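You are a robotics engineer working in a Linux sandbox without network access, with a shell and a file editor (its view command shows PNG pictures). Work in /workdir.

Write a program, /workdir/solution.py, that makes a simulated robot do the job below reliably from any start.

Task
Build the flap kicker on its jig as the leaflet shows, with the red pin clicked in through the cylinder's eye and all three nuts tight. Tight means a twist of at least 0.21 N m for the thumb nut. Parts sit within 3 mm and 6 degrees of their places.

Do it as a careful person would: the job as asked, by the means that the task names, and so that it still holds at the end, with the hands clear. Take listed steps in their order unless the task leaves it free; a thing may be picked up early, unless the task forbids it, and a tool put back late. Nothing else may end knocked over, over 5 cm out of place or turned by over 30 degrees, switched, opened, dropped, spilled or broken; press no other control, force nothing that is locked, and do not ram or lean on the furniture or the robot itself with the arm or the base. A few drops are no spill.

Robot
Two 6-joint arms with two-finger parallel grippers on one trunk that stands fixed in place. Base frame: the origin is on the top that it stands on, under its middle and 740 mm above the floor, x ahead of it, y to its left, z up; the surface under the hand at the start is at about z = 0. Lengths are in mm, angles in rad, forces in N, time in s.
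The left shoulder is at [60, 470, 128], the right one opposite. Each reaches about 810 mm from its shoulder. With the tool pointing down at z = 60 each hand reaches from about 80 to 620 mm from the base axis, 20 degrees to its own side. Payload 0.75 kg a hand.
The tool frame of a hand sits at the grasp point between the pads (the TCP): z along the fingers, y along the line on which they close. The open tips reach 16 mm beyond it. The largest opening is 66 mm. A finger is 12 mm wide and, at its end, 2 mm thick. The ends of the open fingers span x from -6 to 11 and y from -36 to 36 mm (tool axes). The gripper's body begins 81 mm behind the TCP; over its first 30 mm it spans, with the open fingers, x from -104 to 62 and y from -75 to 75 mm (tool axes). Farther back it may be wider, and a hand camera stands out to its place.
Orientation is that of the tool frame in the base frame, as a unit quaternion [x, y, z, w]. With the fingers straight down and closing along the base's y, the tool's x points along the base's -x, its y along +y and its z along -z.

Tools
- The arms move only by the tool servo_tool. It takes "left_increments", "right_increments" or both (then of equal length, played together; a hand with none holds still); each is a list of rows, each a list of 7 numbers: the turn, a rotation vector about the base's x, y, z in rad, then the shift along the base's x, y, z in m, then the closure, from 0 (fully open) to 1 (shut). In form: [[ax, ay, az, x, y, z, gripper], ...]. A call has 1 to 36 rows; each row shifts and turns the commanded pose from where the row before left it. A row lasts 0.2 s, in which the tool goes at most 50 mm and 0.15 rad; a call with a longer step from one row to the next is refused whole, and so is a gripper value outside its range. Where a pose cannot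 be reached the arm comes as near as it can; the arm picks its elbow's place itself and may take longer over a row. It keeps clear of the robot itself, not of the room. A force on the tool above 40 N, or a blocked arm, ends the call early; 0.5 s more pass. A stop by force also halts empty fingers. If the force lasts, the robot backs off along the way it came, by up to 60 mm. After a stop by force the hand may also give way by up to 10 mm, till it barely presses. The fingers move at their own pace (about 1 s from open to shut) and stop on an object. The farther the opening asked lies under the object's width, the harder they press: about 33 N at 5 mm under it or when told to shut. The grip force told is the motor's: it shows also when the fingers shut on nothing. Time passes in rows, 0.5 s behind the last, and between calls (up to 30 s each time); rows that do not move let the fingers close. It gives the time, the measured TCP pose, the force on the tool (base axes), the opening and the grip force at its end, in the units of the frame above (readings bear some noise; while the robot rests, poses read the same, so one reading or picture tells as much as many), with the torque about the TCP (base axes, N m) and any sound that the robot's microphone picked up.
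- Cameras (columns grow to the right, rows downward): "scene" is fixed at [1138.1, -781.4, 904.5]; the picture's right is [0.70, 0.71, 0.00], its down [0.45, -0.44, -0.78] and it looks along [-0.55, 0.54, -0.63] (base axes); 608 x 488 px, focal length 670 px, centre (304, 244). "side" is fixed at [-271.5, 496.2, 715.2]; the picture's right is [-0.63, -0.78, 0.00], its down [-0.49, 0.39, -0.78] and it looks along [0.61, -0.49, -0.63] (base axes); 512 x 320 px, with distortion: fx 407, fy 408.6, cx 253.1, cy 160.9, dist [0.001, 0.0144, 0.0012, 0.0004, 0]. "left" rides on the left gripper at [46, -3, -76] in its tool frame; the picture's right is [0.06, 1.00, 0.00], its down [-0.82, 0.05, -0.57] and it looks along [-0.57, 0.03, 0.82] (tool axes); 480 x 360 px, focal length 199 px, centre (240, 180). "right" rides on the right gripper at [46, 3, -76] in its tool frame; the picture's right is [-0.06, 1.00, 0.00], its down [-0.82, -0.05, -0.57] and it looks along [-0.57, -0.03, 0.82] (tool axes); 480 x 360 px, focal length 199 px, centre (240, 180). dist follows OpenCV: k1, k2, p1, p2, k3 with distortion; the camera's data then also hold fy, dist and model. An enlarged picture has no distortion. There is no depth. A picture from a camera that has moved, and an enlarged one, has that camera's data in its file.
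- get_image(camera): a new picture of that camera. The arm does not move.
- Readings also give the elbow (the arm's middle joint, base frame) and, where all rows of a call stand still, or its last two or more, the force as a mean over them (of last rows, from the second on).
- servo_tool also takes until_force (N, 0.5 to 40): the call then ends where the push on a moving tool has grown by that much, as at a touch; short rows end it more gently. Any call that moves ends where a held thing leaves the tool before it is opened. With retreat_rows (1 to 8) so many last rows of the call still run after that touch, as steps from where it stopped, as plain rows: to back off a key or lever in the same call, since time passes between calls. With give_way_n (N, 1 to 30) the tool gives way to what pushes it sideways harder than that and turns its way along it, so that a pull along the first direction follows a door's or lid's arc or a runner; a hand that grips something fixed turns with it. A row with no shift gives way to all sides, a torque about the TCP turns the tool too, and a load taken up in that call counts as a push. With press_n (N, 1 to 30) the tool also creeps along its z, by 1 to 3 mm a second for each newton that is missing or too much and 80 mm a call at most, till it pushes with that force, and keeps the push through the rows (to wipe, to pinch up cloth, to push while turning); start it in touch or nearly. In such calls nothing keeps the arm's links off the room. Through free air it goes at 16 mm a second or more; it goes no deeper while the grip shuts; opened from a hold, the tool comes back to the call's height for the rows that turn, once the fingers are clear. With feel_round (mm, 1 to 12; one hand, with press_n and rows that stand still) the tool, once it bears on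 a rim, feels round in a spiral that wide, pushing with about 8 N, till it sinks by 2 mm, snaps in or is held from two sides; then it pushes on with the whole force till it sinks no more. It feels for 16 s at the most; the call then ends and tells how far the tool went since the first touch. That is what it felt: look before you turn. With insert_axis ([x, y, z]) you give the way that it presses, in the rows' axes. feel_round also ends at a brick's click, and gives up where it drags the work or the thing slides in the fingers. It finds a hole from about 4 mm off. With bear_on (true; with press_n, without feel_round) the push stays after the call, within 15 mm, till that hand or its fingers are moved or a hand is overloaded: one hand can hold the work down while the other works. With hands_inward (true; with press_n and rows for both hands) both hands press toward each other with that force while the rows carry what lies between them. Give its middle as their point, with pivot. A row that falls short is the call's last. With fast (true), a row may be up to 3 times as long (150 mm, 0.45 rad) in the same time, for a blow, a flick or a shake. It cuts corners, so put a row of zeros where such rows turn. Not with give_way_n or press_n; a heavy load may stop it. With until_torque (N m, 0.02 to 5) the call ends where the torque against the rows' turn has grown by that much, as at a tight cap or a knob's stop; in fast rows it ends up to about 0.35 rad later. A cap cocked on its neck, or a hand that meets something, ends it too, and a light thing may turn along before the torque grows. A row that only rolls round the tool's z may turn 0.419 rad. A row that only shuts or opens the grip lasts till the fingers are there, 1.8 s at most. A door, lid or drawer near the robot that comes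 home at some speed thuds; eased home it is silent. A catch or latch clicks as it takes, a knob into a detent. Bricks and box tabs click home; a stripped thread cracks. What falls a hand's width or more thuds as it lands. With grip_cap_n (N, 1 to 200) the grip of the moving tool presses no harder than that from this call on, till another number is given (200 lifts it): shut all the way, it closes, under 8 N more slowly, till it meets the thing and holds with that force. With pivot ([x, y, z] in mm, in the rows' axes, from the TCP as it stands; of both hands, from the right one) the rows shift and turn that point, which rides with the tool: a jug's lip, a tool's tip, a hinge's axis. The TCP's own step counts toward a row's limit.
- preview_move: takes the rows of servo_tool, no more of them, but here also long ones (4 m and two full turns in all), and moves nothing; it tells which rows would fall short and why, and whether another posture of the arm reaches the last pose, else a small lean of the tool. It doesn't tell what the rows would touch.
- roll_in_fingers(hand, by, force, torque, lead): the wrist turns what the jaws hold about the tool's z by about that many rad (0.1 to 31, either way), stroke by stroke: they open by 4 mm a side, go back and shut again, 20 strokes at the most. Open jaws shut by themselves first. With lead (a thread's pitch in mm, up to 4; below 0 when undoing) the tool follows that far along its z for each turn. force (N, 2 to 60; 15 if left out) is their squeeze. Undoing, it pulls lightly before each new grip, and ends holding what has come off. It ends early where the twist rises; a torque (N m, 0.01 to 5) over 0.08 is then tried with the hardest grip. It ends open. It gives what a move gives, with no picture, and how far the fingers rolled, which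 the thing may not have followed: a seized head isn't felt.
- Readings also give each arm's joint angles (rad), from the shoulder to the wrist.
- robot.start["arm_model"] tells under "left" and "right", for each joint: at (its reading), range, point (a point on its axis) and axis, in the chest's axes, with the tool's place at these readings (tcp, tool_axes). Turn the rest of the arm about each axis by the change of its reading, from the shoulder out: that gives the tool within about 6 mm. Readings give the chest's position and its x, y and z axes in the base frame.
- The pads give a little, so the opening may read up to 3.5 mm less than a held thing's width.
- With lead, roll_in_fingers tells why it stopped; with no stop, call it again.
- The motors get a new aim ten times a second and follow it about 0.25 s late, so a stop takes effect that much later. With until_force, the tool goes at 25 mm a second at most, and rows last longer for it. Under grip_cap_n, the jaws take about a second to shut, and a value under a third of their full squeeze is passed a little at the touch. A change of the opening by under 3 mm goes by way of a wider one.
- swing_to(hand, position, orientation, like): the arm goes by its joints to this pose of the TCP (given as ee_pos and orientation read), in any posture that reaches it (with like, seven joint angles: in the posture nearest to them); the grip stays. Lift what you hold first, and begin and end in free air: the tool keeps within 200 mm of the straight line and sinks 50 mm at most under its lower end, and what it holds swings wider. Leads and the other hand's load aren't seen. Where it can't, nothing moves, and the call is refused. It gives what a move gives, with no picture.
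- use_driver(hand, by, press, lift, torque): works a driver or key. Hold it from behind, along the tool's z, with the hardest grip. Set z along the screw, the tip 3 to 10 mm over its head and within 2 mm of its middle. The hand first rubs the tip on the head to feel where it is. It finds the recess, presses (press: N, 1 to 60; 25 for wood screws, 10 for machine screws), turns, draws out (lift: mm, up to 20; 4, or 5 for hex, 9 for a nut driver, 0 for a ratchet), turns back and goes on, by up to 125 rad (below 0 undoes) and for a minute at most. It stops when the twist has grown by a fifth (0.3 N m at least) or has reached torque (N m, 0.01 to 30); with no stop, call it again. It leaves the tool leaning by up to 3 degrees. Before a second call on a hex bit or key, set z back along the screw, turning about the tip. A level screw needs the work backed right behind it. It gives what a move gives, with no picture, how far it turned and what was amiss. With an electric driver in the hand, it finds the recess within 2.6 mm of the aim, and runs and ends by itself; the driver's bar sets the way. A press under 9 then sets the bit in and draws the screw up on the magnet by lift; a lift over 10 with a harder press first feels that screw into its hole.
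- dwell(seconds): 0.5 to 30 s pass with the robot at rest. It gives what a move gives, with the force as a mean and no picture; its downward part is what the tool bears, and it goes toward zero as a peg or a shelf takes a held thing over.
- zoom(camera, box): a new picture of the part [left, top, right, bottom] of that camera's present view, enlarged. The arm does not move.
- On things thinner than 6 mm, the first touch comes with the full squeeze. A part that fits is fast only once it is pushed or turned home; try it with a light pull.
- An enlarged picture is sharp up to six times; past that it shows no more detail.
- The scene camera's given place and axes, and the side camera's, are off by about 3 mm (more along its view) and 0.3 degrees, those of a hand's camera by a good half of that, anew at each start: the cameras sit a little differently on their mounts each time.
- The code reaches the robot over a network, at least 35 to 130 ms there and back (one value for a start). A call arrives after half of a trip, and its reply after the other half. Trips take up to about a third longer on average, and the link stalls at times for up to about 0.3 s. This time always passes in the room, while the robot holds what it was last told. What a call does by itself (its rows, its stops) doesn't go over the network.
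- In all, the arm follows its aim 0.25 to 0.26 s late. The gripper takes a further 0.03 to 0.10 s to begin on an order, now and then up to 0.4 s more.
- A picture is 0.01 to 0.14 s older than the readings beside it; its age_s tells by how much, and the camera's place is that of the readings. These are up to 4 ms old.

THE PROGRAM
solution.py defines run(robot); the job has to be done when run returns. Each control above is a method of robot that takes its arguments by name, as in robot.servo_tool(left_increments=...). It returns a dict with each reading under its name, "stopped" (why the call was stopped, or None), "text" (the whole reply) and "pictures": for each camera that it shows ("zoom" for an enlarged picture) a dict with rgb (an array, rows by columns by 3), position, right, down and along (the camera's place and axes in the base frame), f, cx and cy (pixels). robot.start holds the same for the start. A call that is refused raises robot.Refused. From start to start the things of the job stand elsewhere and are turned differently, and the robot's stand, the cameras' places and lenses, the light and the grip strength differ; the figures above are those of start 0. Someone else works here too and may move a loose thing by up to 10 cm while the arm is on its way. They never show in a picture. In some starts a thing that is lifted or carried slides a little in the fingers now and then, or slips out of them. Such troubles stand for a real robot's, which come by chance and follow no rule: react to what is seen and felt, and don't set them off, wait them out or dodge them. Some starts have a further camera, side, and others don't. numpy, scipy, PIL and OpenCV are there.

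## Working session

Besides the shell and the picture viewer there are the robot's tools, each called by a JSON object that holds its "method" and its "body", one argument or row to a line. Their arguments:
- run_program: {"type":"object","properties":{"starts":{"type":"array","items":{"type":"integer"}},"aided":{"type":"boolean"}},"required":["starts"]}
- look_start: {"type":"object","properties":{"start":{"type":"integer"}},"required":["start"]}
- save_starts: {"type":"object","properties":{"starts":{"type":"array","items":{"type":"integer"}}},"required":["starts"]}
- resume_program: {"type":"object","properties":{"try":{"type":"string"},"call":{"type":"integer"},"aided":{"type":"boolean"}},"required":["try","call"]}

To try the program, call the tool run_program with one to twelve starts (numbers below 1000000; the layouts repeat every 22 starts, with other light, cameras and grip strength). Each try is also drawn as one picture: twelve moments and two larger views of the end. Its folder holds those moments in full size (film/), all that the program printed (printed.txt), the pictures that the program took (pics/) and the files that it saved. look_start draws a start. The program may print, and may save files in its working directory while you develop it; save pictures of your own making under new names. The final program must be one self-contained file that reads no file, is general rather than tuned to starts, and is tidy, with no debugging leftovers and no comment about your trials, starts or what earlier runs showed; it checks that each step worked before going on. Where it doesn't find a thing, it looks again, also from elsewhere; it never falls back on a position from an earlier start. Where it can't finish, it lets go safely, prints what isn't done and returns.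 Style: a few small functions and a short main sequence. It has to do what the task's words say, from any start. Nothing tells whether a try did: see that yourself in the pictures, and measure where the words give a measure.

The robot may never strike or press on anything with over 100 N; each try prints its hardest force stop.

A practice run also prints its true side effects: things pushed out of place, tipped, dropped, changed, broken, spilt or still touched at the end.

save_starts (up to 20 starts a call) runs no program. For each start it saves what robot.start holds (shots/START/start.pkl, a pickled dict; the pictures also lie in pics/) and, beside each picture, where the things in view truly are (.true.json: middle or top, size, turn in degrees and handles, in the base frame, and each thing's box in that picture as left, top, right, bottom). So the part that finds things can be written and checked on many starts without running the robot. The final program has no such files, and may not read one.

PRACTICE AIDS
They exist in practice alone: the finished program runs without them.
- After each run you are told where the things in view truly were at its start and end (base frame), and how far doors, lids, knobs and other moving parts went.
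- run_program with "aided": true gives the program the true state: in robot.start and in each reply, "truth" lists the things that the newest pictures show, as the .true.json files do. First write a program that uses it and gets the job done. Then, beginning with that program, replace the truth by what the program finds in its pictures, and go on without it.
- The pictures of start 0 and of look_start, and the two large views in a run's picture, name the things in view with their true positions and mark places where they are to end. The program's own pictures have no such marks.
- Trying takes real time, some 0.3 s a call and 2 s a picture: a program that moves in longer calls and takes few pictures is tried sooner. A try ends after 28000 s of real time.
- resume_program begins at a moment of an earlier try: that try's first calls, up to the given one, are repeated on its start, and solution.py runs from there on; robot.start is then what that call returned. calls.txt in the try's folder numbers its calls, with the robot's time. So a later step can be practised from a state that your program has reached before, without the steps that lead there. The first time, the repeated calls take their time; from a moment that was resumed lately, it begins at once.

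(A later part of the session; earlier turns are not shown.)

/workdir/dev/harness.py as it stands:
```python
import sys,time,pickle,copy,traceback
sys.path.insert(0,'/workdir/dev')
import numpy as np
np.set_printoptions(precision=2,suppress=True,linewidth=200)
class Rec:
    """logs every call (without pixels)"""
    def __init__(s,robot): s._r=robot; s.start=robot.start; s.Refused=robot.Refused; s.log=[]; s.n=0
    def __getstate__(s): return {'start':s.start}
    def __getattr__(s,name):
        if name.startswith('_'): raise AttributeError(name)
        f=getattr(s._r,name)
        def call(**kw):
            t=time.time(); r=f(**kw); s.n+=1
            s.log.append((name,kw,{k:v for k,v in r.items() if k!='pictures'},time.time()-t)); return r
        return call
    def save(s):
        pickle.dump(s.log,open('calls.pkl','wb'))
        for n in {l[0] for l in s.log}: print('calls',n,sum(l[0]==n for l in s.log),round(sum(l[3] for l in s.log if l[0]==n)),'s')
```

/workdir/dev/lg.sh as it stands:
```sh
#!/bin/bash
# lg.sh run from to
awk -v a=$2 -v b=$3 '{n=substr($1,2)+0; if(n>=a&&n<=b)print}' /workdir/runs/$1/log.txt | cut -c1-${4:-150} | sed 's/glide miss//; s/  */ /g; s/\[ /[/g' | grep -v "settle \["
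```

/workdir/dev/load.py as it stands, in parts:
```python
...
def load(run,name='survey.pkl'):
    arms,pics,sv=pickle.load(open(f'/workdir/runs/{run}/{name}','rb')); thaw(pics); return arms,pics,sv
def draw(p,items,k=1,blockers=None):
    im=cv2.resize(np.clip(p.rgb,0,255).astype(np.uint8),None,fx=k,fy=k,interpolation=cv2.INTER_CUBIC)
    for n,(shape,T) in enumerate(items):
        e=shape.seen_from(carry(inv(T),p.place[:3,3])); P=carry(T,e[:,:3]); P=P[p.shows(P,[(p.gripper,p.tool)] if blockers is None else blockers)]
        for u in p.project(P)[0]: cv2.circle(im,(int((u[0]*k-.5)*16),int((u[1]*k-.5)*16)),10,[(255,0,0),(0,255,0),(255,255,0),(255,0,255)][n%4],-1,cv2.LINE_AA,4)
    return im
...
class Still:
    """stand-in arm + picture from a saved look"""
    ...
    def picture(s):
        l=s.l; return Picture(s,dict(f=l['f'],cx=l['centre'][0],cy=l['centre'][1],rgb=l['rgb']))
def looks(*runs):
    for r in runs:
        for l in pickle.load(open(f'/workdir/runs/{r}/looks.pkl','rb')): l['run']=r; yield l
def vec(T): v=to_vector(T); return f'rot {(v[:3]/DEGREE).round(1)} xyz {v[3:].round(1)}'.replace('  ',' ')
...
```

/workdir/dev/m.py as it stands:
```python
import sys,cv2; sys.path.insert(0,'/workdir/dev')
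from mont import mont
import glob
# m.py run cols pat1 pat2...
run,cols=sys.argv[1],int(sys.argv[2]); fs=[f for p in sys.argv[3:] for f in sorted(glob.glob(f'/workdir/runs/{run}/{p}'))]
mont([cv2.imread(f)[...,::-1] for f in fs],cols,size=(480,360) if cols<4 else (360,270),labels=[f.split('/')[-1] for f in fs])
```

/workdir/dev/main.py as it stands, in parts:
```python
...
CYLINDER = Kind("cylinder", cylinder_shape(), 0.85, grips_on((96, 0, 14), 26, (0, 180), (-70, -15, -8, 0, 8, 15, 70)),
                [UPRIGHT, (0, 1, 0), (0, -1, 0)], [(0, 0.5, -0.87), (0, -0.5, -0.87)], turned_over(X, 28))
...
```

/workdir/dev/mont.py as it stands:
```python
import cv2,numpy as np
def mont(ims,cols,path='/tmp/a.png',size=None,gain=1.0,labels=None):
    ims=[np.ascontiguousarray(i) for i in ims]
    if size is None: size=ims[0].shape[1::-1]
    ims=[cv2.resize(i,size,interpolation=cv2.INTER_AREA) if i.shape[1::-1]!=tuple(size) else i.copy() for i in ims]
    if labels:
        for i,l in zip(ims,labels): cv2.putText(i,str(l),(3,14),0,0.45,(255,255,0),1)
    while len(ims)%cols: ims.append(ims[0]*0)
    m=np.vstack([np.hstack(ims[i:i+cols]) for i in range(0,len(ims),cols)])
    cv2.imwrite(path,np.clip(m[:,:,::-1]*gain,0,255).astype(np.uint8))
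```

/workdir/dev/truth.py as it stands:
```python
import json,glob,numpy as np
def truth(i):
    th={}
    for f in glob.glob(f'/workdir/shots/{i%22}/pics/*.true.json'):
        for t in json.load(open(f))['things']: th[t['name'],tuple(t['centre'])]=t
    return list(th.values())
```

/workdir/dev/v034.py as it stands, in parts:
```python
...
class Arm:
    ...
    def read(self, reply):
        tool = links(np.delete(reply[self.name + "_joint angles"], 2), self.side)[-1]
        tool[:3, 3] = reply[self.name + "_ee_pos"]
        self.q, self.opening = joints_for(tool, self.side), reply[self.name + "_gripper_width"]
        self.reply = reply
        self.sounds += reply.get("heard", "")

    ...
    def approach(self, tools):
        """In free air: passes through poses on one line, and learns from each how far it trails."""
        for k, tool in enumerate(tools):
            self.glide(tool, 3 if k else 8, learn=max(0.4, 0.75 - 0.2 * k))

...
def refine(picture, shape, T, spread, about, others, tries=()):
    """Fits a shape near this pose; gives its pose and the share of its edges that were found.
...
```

View /tmp/a.png

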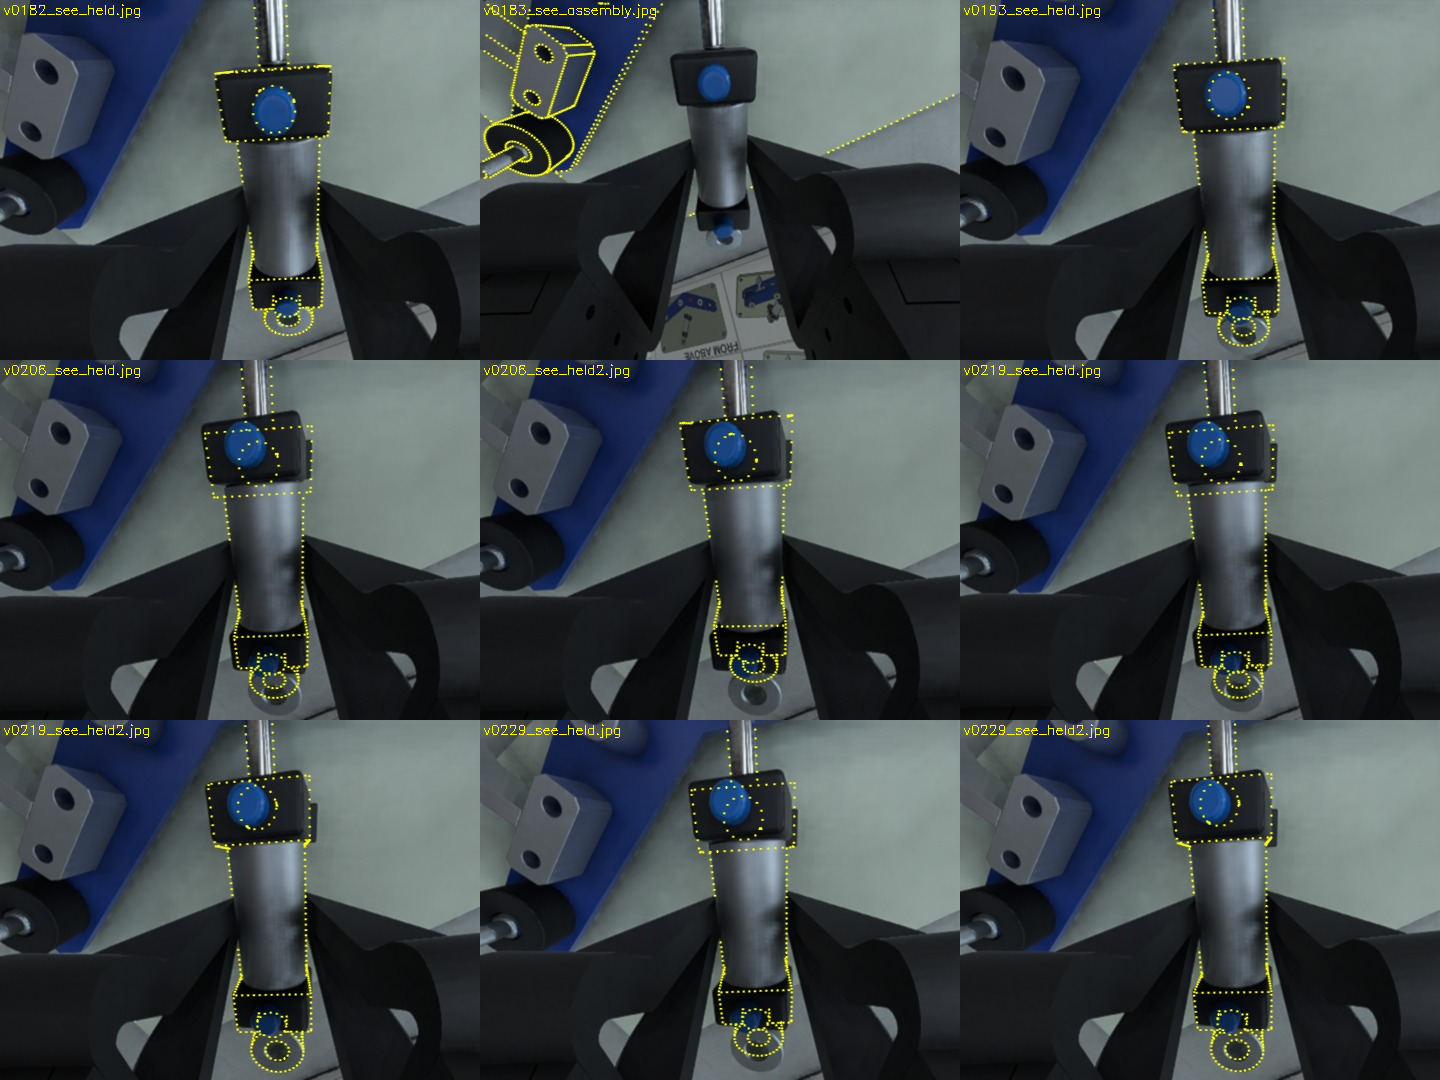

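```bash
cd /workdir; cat > dev/t_held3.py <<'E'
exec(open('/workdir/dev/load.py').read())
import glob
ims=[];labs=[]
for f in sorted(glob.glob('runs/*/looks.pkl')):
    r=f.split('/')[1]
    if int(r[:3])<23: continue
    last=None; prev=None
    for l in looks(r):
        if l['who']!='see_held' or l['part']!=5 or l['n']==last: continue
        first=last is None or l['n']-last>30
        last=l['n']; p=Still(l).picture(); about=l['about']; T=l['T'] if first else l['tool']@prev
        best=refine(p,CYLINDER.shape,T,(0.12,0.07,0.015,2,0.3,2),about,[],(0,1,3,5))
        k=0
        while k<3:
            b2=refine(p,CYLINDER.shape,best[0],(0.12,0.07,0.015,2,0.3,2),about,[],(0,1,3,5))
            if b2[1]<best[1]+0.03: break
            best=b2; k+=1
        prev=inv(l['tool'])@best[0]
        print(r,l['n'],'first' if first else '     ',k,'old %.2f new %.2f'%(l['out'][1],best[1]),'from prior',vec(inv(about)@best[0]@inv(T)@about),'| from old',vec(inv(about)@best[0]@inv(l['out'][0])@about))
        ims.append((best[1],draw(p,[(CYLINDER.shape,best[0])]),f'{r} {l["n"]} {best[1]:.2f}'))
ims.sort(key=lambda x:x[0])
mont([i[1] for i in ims[:9]],3,size=(480,360),labels=[i[2] for i in ims[:9]])
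E
OMP_NUM_THREADS=1 python dev/t_held3.py
```

```text
023_start4 182 first 1 old 0.85 new 0.83 from prior rot [ 0.7 -1.4 -0.1] xyz [-0.2 0.3 0.8] | from old rot [ 0.4 0. -0. ] xyz [ 0.  0. -0.1]
023_start4 193       1 old 0.78 new 0.85 from prior rot [ 1.2 -8.9 -0.2] xyz [ 0.1 0.2 -0.6] | from old rot [ 1.1 -0.4 0.3] xyz [ 1.1 0. -0.5]
023_start6 175 first 0 old 0.79 new 0.75 from prior rot [ 0.2 -0.7 0. ] xyz [-0.1 -0.1 0.1] | from old rot [ 0. -0.1 -0. ] xyz [ 0. -0.  0.1]
023_start6 185       1 old 0.76 new 0.73 from prior rot [-0.6 7.1 -0.7] xyz [-0. -0.1 0.1] | from old rot [-0.1 -0.  0. ] xyz [ 0.1 0. -0.1]
023_start7 178 first 0 old 0.71 new 0.70 from prior rot [-0.3 -1.  0.1] xyz [ 0.1 -0.2 -0.6] | from old rot [-0.2 0.2 0. ] xyz [ 0.1 0.1 -0.1]
023_start9 189 first 0 old 0.81 new 0.84 from prior rot [ 0.2 -1.3 0.2] xyz [ 0.3 -0.1 -1.5] | from old rot [ 0.1 -0.  0. ] xyz [-0. -0. 0.]
028_start34 185 first 0 old 0.84 new 0.79 from prior rot [ 0.3 -1.8 -0.1] xyz [ 0.7 0. -0.8] | from old rot [0.1 0.2 0.1] xyz [ 0. -0.1 -0.3]
028_start35 175 first 0 old 0.78 new 0.73 from prior rot [-0.3 -2.  0.1] xyz [ 1.6 -0.3 -0.3] | from old rot [-0.2 -0.  0. ] xyz [0. 0. 0.]
028_start39 177 first 0 old 0.79 new 0.74 from prior rot [-0.7 -0.8 0.1] xyz [-0.4 -0.2 -0.3] | from old rot [-0.7 0.1 0.1] xyz [ 0.  0.1 -0.2]
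028_start41 196 first 0 old 0.81 new 0.78 from prior rot [ 0.1 -1.2 -0.3] xyz [ 0.7 -0.  0.6] | from old rot [-0. -0.  0.1] xyz [-0. -0.  0.2]
028_start41 208       1 old 0.69 new 0.73 from prior rot [ 3.1 -10.  -0.5] xyz [ 0.4 0. -0.3] | from old rot [ 2.7 -3.8 -0.1] xyz [ 0.6 0.1 -2. ]
032_start24 175 first 0 old 0.76 new 0.70 from prior rot [-0.5 1.6 -0.1] xyz [-0.1 -0.2 -0.2] | from old rot [-0.2 3.7 0.2] xyz [ 1.1 0.1 -0.4]
032_start25 181 first 0 old 0.84 new 0.80 from prior rot [ 0.5 -0.9 -0.2] xyz [0.5 0.2 1. ] | from old rot [0.3 0. 0. ] xyz [ 0. -0. -0.]
032_start27 187 first 0 old 0.81 new 0.79 from prior rot [ 0.6 -0.8 0. ] xyz [-0.3 0.3 1.9] | from old rot [0.3 0.2 0. ] xyz [ 0.1 -0. -0.1]
032_start30 175 first 0 old 0.82 new 0.79 from prior rot [ 0.1 -1.1 -0.3] xyz [ 0.3 -0.2 0.1] | from old rot [ 0. 0. -0.] xyz [-0.  0.  0.1]
032_start31 175 first 0 old 0.77 new 0.78 from prior rot [ 0.6 -0.6 0.1] xyz [-0.4 -0.  0.3] | from old rot [ 0.3 -0.  0. ] xyz [-0. -0. -0.]
035_start20 1943 first 0 old 0.63 new 0.79 from prior rot [-4.6 -1.5 -0.1] xyz [-0.1 -0.1 0.1] | from old rot [-4.3 0. -0.1] xyz [-0.  0.1 0. ]
035_start20 1956       1 old 0.55 new 0.74 from prior rot [-3.7 -9.2 -0.6] xyz [-0.2 0.2 -0.7] | from old rot [-4.3 -6.7 -1. ] xyz [ 0.7 0.3 -1. ]
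035_start42 182 first 1 old 0.73 new 0.79 from prior rot [-3.4 -1.3 -0. ] xyz [ 2.3 -0.2 -0.5] | from old rot [-3.5 0.8 0. ] xyz [ 1.7 0. -1.4]
035_start42 192       1 old 0.59 new 0.78 from prior rot [ -6.1 -10.3 -0.5] xyz [-1.2 0. -0.7] | from old rot [-9.3 -3.2 -1.6] xyz [-0.4 -0.1 -2.2]
035_start42 202       1 old 0.58 new 0.78 from prior rot [-1.4 -7.1 -0.5] xyz [ 1.  0. -0.4] | from old rot [-10.3 -7.3 -2.6] xyz [ 0.4 -0.1 -2.6]
035_start42 212       0 old 0.57 new 0.75 from prior rot [-1.7 -2.1 -0. ] xyz [-0.1 -0. -0.3] | from old rot [-12.3 -13.4 -1.8] xyz [-0.6 -0.3 -3.5]
035_start62 190 first 0 old 0.75 new 0.70 from prior rot [ 0.  0.4 -0. ] xyz [ 0.8 -0.3 -0.6] | from old rot [-0.1 0.  0.1] xyz [ 0.1 0. -0.2]
035_start64 1023 first 1 old 0.80 new 0.81 from prior rot [-0.4 -1.3 0.4] xyz [ 2.7 -0.2 -1.1] | from old rot [-0. -0.1 0.1] xyz [-0. -0.1 0.1]
035_start84 182 first 0 old 0.82 new 0.79 from prior rot [ 0.2 -1.7 0.3] xyz [ 0.7 -0.3 0.2] | from old rot [0.4 0.1 0. ] xyz [ 0. -0. -0.1]
035_start84 193       1 old 0.69 new 0.81 from prior rot [-3.4 -9.8 -0.2] xyz [ 0. -0.1 -0.6] | from old rot [-2.7 -3.6 -0.5] xyz [-0.5 -0. -0.9]
035_start84 206       1 old 0.57 new 0.65 from prior rot [-1.5 1.9 -1. ] xyz [ 0.4 -0.1 1. ] | from old rot [-4.1 -2.4 -1. ] xyz [ 1.9 -0.1 1.4]
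035_start84 219       0 old 0.56 new 0.72 from prior rot [-3.1 -4.4 -0.8] xyz [ 0. -0. -0.2] | from old rot [-7.1 -5.1 -1.6] xyz [ 2.1 -0.  1.4]
035_start84 229       0 old 0.56 new 0.73 from prior rot [-2.6 -4.3 -0.3] xyz [-0.1 0.2 -2.6] | from old rot [-9.6 -8.7 -2.4] xyz [ 1.6 0.2 -0.8]
035_start84 270 first 0 old 0.78 new 0.75 from prior rot [ 0.1 0.7 -0.1] xyz [-0.4 -0.3 -0.1] | from old rot [-0. -0.1 -0. ] xyz [-0.1 -0.  0.1]
035_start86 424 first 0 old 0.82 new 0.80 from prior rot [-0.1 -1.8 0. ] xyz [-0.1 -0.2 -0.4] | from old rot [-0.1 -0.1 0.1] xyz [-0.1 0.  0.1]
```

View /tmp/a.png

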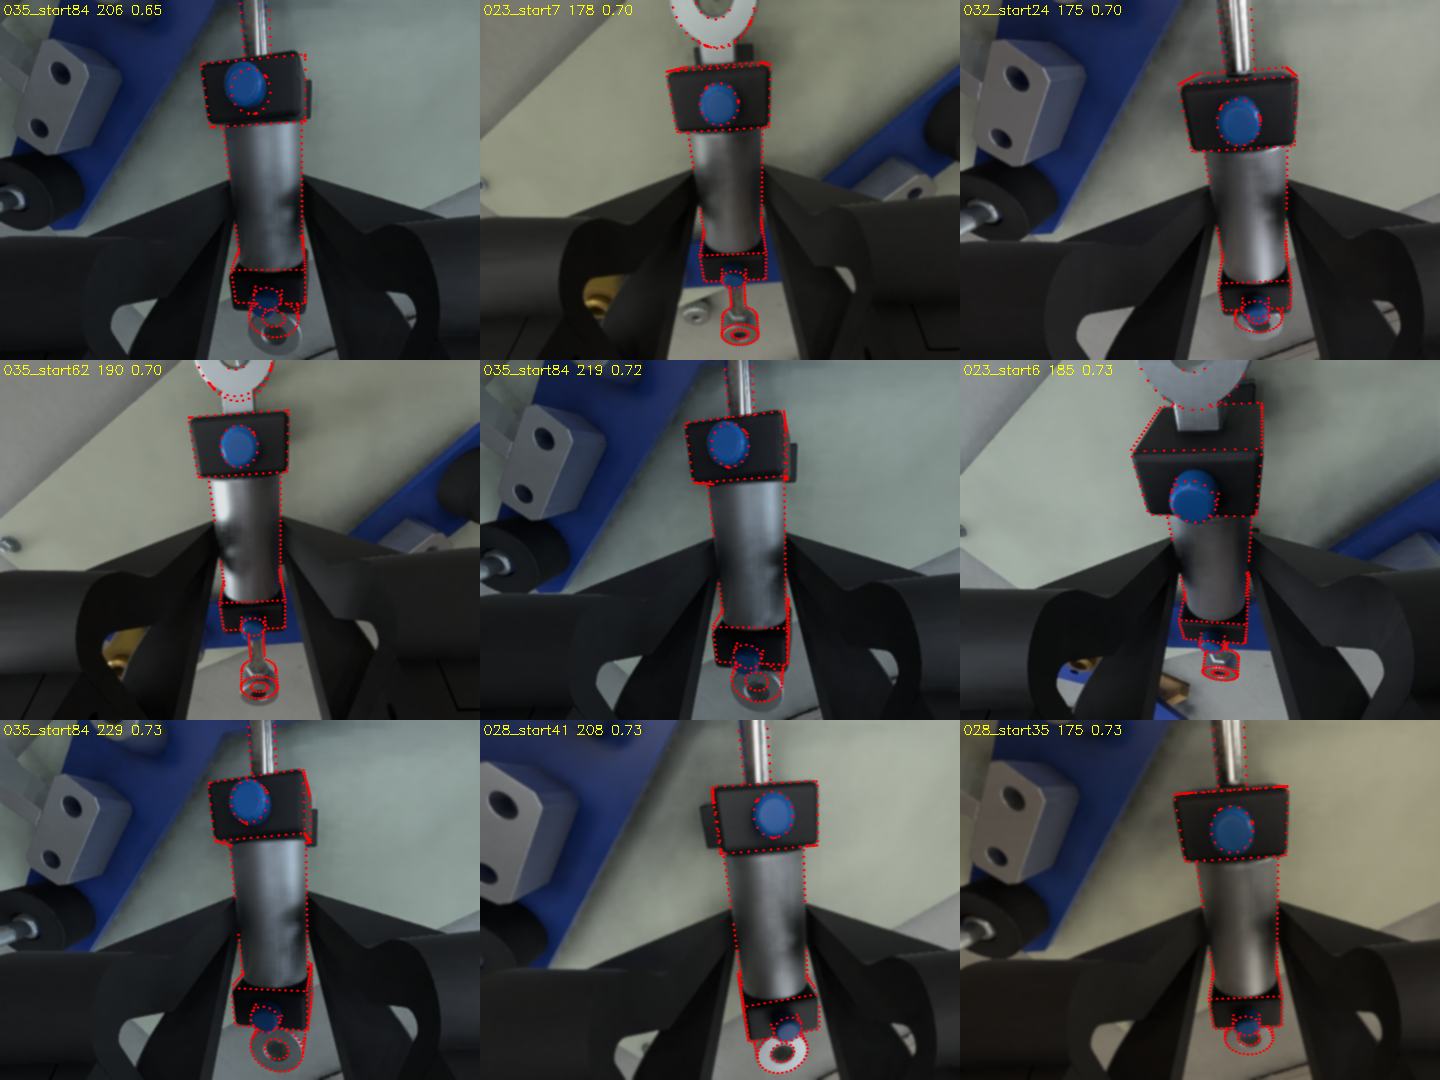

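```bash
cd /workdir; grep -n "<genexpr> found 0\.[45]" runs/028*/log.txt runs/03[2-5]*/log.txt | cut -c1-150; sed -n 1,26p src/10_geometry.py; cat dev/ed.py
```

```text
runs/028_start34/log.txt:187:[245 t429] <genexpr> found 0.40 rot [-0.08 -0.1  -0.  ] xyz [ 0.13  0.21 -0.46]
runs/028_start35/log.txt:140:[189 t350] <genexpr> found 0.55 rot [-0.81 -0.31 -0.16] xyz [ 0.53 -0.98  2.52]
runs/028_start36/log.txt:128:[178 t332] <genexpr> found 0.47 rot [-0.31  0.11 -0.05] xyz [-0.35  0.14 -4.69]
runs/028_start36/log.txt:411:[472 t793] <genexpr> found 0.40 rot [-0.06  0.14  0.  ] xyz [-0.65  0.17 -5.19]
runs/028_start37/log.txt:317:[388 t678] <genexpr> found 0.46 rot [-0.08 -0.01 -0.  ] xyz [ 0.26 -0.09  3.15]
runs/028_start39/log.txt:211:[257 t461] <genexpr> found 0.47 rot [-0.06  0.19  0.  ] xyz [ 0.07 -0.77 -5.21]
runs/028_start40/log.txt:209:[257 t429] <genexpr> found 0.44 rot [-0.04  0.17  0.  ] xyz [-0.51 -0.85 -5.49]
runs/028_start41/log.txt:216:[266 t457] <genexpr> found 0.41 rot [-0.07  0.22  0.  ] xyz [0.55 0.46 2.5 ]
runs/032_start22/log.txt:232:[282 t462] <genexpr> found 0.41 rot [-0.09 -0.01  0.  ] xyz [-0.41 -0.46 -2.05]
runs/032_start22/log.txt:255:[302 t494] <genexpr> found 0.47 rot [-0.14  0.21  0.  ] xyz [-1.04 -0.89 -5.02]
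runs/032_start24/log.txt:187:[238 t424] <genexpr> found 0.41 rot [-0.02 -0.33  0.  ] xyz [-0.56 -0.35  2.86]
runs/032_start24/log.txt:188:[238 t424] <genexpr> found 0.41 rot [-0.07  0.08  0.  ] xyz [ 0.43  0.19 -1.92]
runs/032_start24/log.txt:210:[257 t453] <genexpr> found 0.50 rot [ 0.07 -0.02  0.  ] xyz [-0.41 -0.49 -5.35]
runs/032_start26/log.txt:220:[268 t463] <genexpr> found 0.56 rot [-0.19  0.34 -0.  ] xyz [-0.83 -0.81 -5.82]
runs/032_start26/log.txt:227:[273 t471] <genexpr> found 0.49 rot [ 0.05 -0.14  0.  ] xyz [ 0.4  -1.11 -5.68]
runs/032_start27/log.txt:199:[251 t412] <genexpr> found 0.40 rot [ 0.09 -0.11 -0.  ] xyz [-0.43 -0.57  2.39]
runs/032_start27/log.txt:223:[271 t440] <genexpr> found 0.56 rot [-0.2   0.07  0.  ] xyz [-0.56 -0.87 -5.95]
runs/032_start28/log.txt:254:[305 t550] <genexpr> found 0.40 rot [-0.    0.04 -0.  ] xyz [-0.03  0.01 -2.93]
runs/032_start28/log.txt:421:[524 t911] <genexpr> found 0.41 rot [-0.11 -0.08  0.  ] xyz [-0.27  0.73 -5.14]
runs/032_start29/log.txt:224:[272 t460] <genexpr> found 0.56 rot [-0.34  0.04  0.  ] xyz [ 0.47 -1.23  4.07]
runs/032_start29/log.txt:246:[292 t494] <genexpr> found 0.47 rot [0.04 0.03 0.  ] xyz [-0.32 -0.87 -5.81]
runs/032_start29/log.txt:345:[421 t710] <genexpr> found 0.45 rot [0.18 0.09 0.  ] xyz [ 0.08 -1.02  2.  ]
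runs/032_start31/log.txt:193:[242 t393] <genexpr> found 0.45 rot [ 0.08  0.08 -0.  ] xyz [-0.2  -0.04  2.25]
runs/032_start32/log.txt:219:[271 t497] <genexpr> found 0.40 rot [ 0.    0.01 -0.  ] xyz [0.6  0.23 4.57]
runs/032_start32/log.txt:240:[288 t518] <genexpr> found 0.49 rot [-0.05  0.19 -0.  ] xyz [-1.2   0.71 -5.42]
runs/032_start33/log.txt:204:[260 t484] <genexpr> found 0.40 rot [ 0.1  -0.24 -0.  ] xyz [-0.01  0.19  3.88]
runs/033_start45/log.txt:526:[551 t1056] <genexpr> found 0.43 rot [ 0.04  0.08 -0.  ] xyz [-0.22  0.14  1.03]
runs/033_start47/log.txt:502:[537 t1046] <genexpr> found 0.50 rot [-0.14  0.23 -0.  ] xyz [-1.29  0.5  -5.49]
runs/033_start52/log.txt:502:[527 t930] <genexpr> found 0.42 rot [ 0.15  0.   -0.  ] xyz [-0.18 -0.6   1.58]
runs/033_start52/log.txt:527:[548 t959] <genexpr> found 0.54 rot [-0.12  0.08  0.  ] xyz [-0.17 -1.02 -5.63]
runs/033_start54/log.txt:511:[492 t1128] <genexpr> found 0.55 rot [-0.42  0.1   0.1 ] xyz [-0.34 -0.83  0.86]
runs/033_start54/log.txt:617:[598 t1316] <genexpr> found 0.42 rot [ 0.02 -0.05 -0.  ] xyz [ 0.07 -0.01  0.37]
runs/033_start56/log.txt:475:[500 t917] <genexpr> found 0.46 rot [-0.15  0.21 -0.  ] xyz [-0.88  0.44 -5.3 ]
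runs/033_start60/log.txt:514:[517 t1167] <genexpr> found 0.41 rot [-0.03  0.02  0.  ] xyz [ 0.03 -0.06  2.45]
runs/033_start60/log.txt:537:[538 t1197] <genexpr> found 0.51 rot [ 0.    0.16 -0.  ] xyz [-0.52 -0.72 -5.85]
"""Builds the flap kicker on its jig with two arms and their hand cameras.

Each arm first calibrates itself on the jig and surveys its half of the table. The parts are then
fitted in the leaflet's order; each is located by laying its known edges on the camera's picture,
before it is gripped, while it is held, and once it is in place.

Lengths are in mm, angles in rad. Poses are 4 x 4 matrices in the jig's frame: its origin lies on
the table under the knee of the lower plate, x points away from the robot and z up.
"""
import functools
import itertools
from collections import namedtuple
from contextlib import suppress

import cv2
import numpy as np
from numpy.linalg import inv, norm
from scipy.optimize import least_squares
from scipy.spatial import ConvexHull
from scipy.spatial.distance import cdist
from scipy.spatial.transform import Rotation

X, Y, Z = range(3)
DEGREE = np.pi / 180


def sub(p,a,b):
    p='/workdir/src/'+p; s=open(p).read(); assert s.count(a)==1,(p,a,s.count(a)); open(p,'w').write(s.replace(a,b))
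def cut(p,a,b,new):
    p='/workdir/src/'+p; s=open(p).read(); i=s.index(a); j=s.index(b,i) if b else len(s); open(p,'w').write(s[:i]+new+s[j:])
```

```bash
cd /workdir; dev/lg.sh 028_start36 156 180 | grep -v approach; ls runs/028_start36/v017*; python dev/m.py 028_start36 2 'v0178*' 'v016*held*'
```

```text
[157 t295] grip 0 -> 7.4 28.1
[160 t302] see_held found 0.93 rot [-0.08 0.35 -0.22] xyz [1.23 -0.38 -1.09]
[161 t302] see_assembly found 0.93 rot [0.03 0.13 -0.07] xyz [0.29 0.67 0.91]
[165 t307] lower [0.8 2.2 5. ] z 70.1 F [-2. 1. 11.]
[166 t308] lower [0.7 2.3 3.9] z 69.5 F [-2. 3. 8.]
[167 t313] WIGGLE [2.6 -2. 1.8]
[168 t314] lower [3.3 0.2 7.2] z 66.7 F [-2. -3. 11.]
[169 t315] lower [3.1 0.4 4. ] z 66.2 F [0. 0. 10.]
[170 t319] WIGGLE [-0.5 -0.2 2.3]
[171 t320] lower [-0.7 1.7 5.2] z 61.5 F [-4. -2. 11.]
[172 t321] lower [-0.3 1.8 2.2] z 59.2 F [-3. 2. 10.]
[173 t326] WIGGLE [-0.4 -1.5 0.9]
[174 t327] lower [0.1 0.3 5.5] z 56.4 F [-5. -4. 14.]
[175 t328] grip 20.7 -> 21.3 0.1
[176 t330] release [3. -2.4 0.5] z 103.2 F [0. 0. -4.]
[177 t332] grip 66 -> 65.8 0.1
[178 t332] <genexpr> found 0.47 rot [-0.31 0.11 -0.05] xyz [-0.35 0.14 -4.69]
[178 t332] SEATED True 0.0
[178 t332] CHECKPOINT 5
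[178 t332] MOVE cylinder right w 26 tilt 9 9 [12. -342. 0.] [13. 30. 29.] True
[180 t337] see_loose found 0.78 rot [0.01 0. -0.8 ] xyz [3.2 -2.73 0.47]
runs/028_start36/v0178_<genexpr>.jpg
```

View /tmp/a.png

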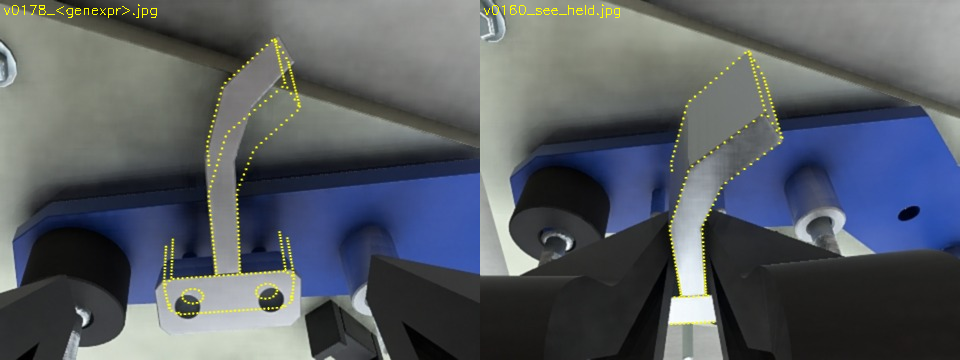

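```bash
cd /workdir; cp -r src /tmp/src_034; mkdir -p dev/old; cp -r src dev/old/src_034; python - <<'E'
import glob,re,collections,numpy as np
N='bush sleeve sleeve roller finger cyl plate pin nut nut nut'.split(); G=collections.defaultdict(list); F=collections.defaultdict(list)
for f in sorted(glob.glob('/workdir/runs/028*/log.txt')+glob.glob('/workdir/runs/03[23]*/log.txt')+glob.glob('/workdir/runs/027*/log.txt')):
    for s in open(f).read().split('CHECKPOINT ')[1:]:
        k=int(s.split()[0])
        for m in re.finditer(r'((?:[^\n]*see_loose found[^\n]*\n)+)(?:[^\n]*approach[^\n]*\n){3}[^\n]*grip 0 -> ([\d.]+)[^\n]*\n([^\n]*)',s):
            if 'did not close' not in m[3]: G[N[k]].append(max(map(float,re.findall(r'found ([\d.]+)',m[1]))))
for k,v in G.items(): print(k,len(v),np.sort(v)[:8],np.median(v))
E
```

```text
bush 48 [0.76 0.92 0.92 0.93 0.93 0.93 0.94 0.94] 0.98
sleeve 88 [0.67 0.68 0.68 0.68 0.68 0.69 0.69 0.7 ] 0.795
roller 43 [0.67 0.69 0.69 0.7  0.7  0.72 0.72 0.72] 0.77
finger 48 [0.78 0.8  0.81 0.85 0.86 0.87 0.87 0.88] 0.92
cyl 49 [0.66 0.67 0.69 0.7  0.7  0.7  0.71 0.71] 0.75
plate 44 [0.78 0.94 0.97 0.97 0.98 0.98 0.98 0.98] 0.99
pin 45 [0.71 0.74 0.74 0.76 0.76 0.76 0.77 0.78] 0.82
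nut 139 [0.66 0.68 0.68 0.7  0.7  0.72 0.72 0.73] 0.84
```

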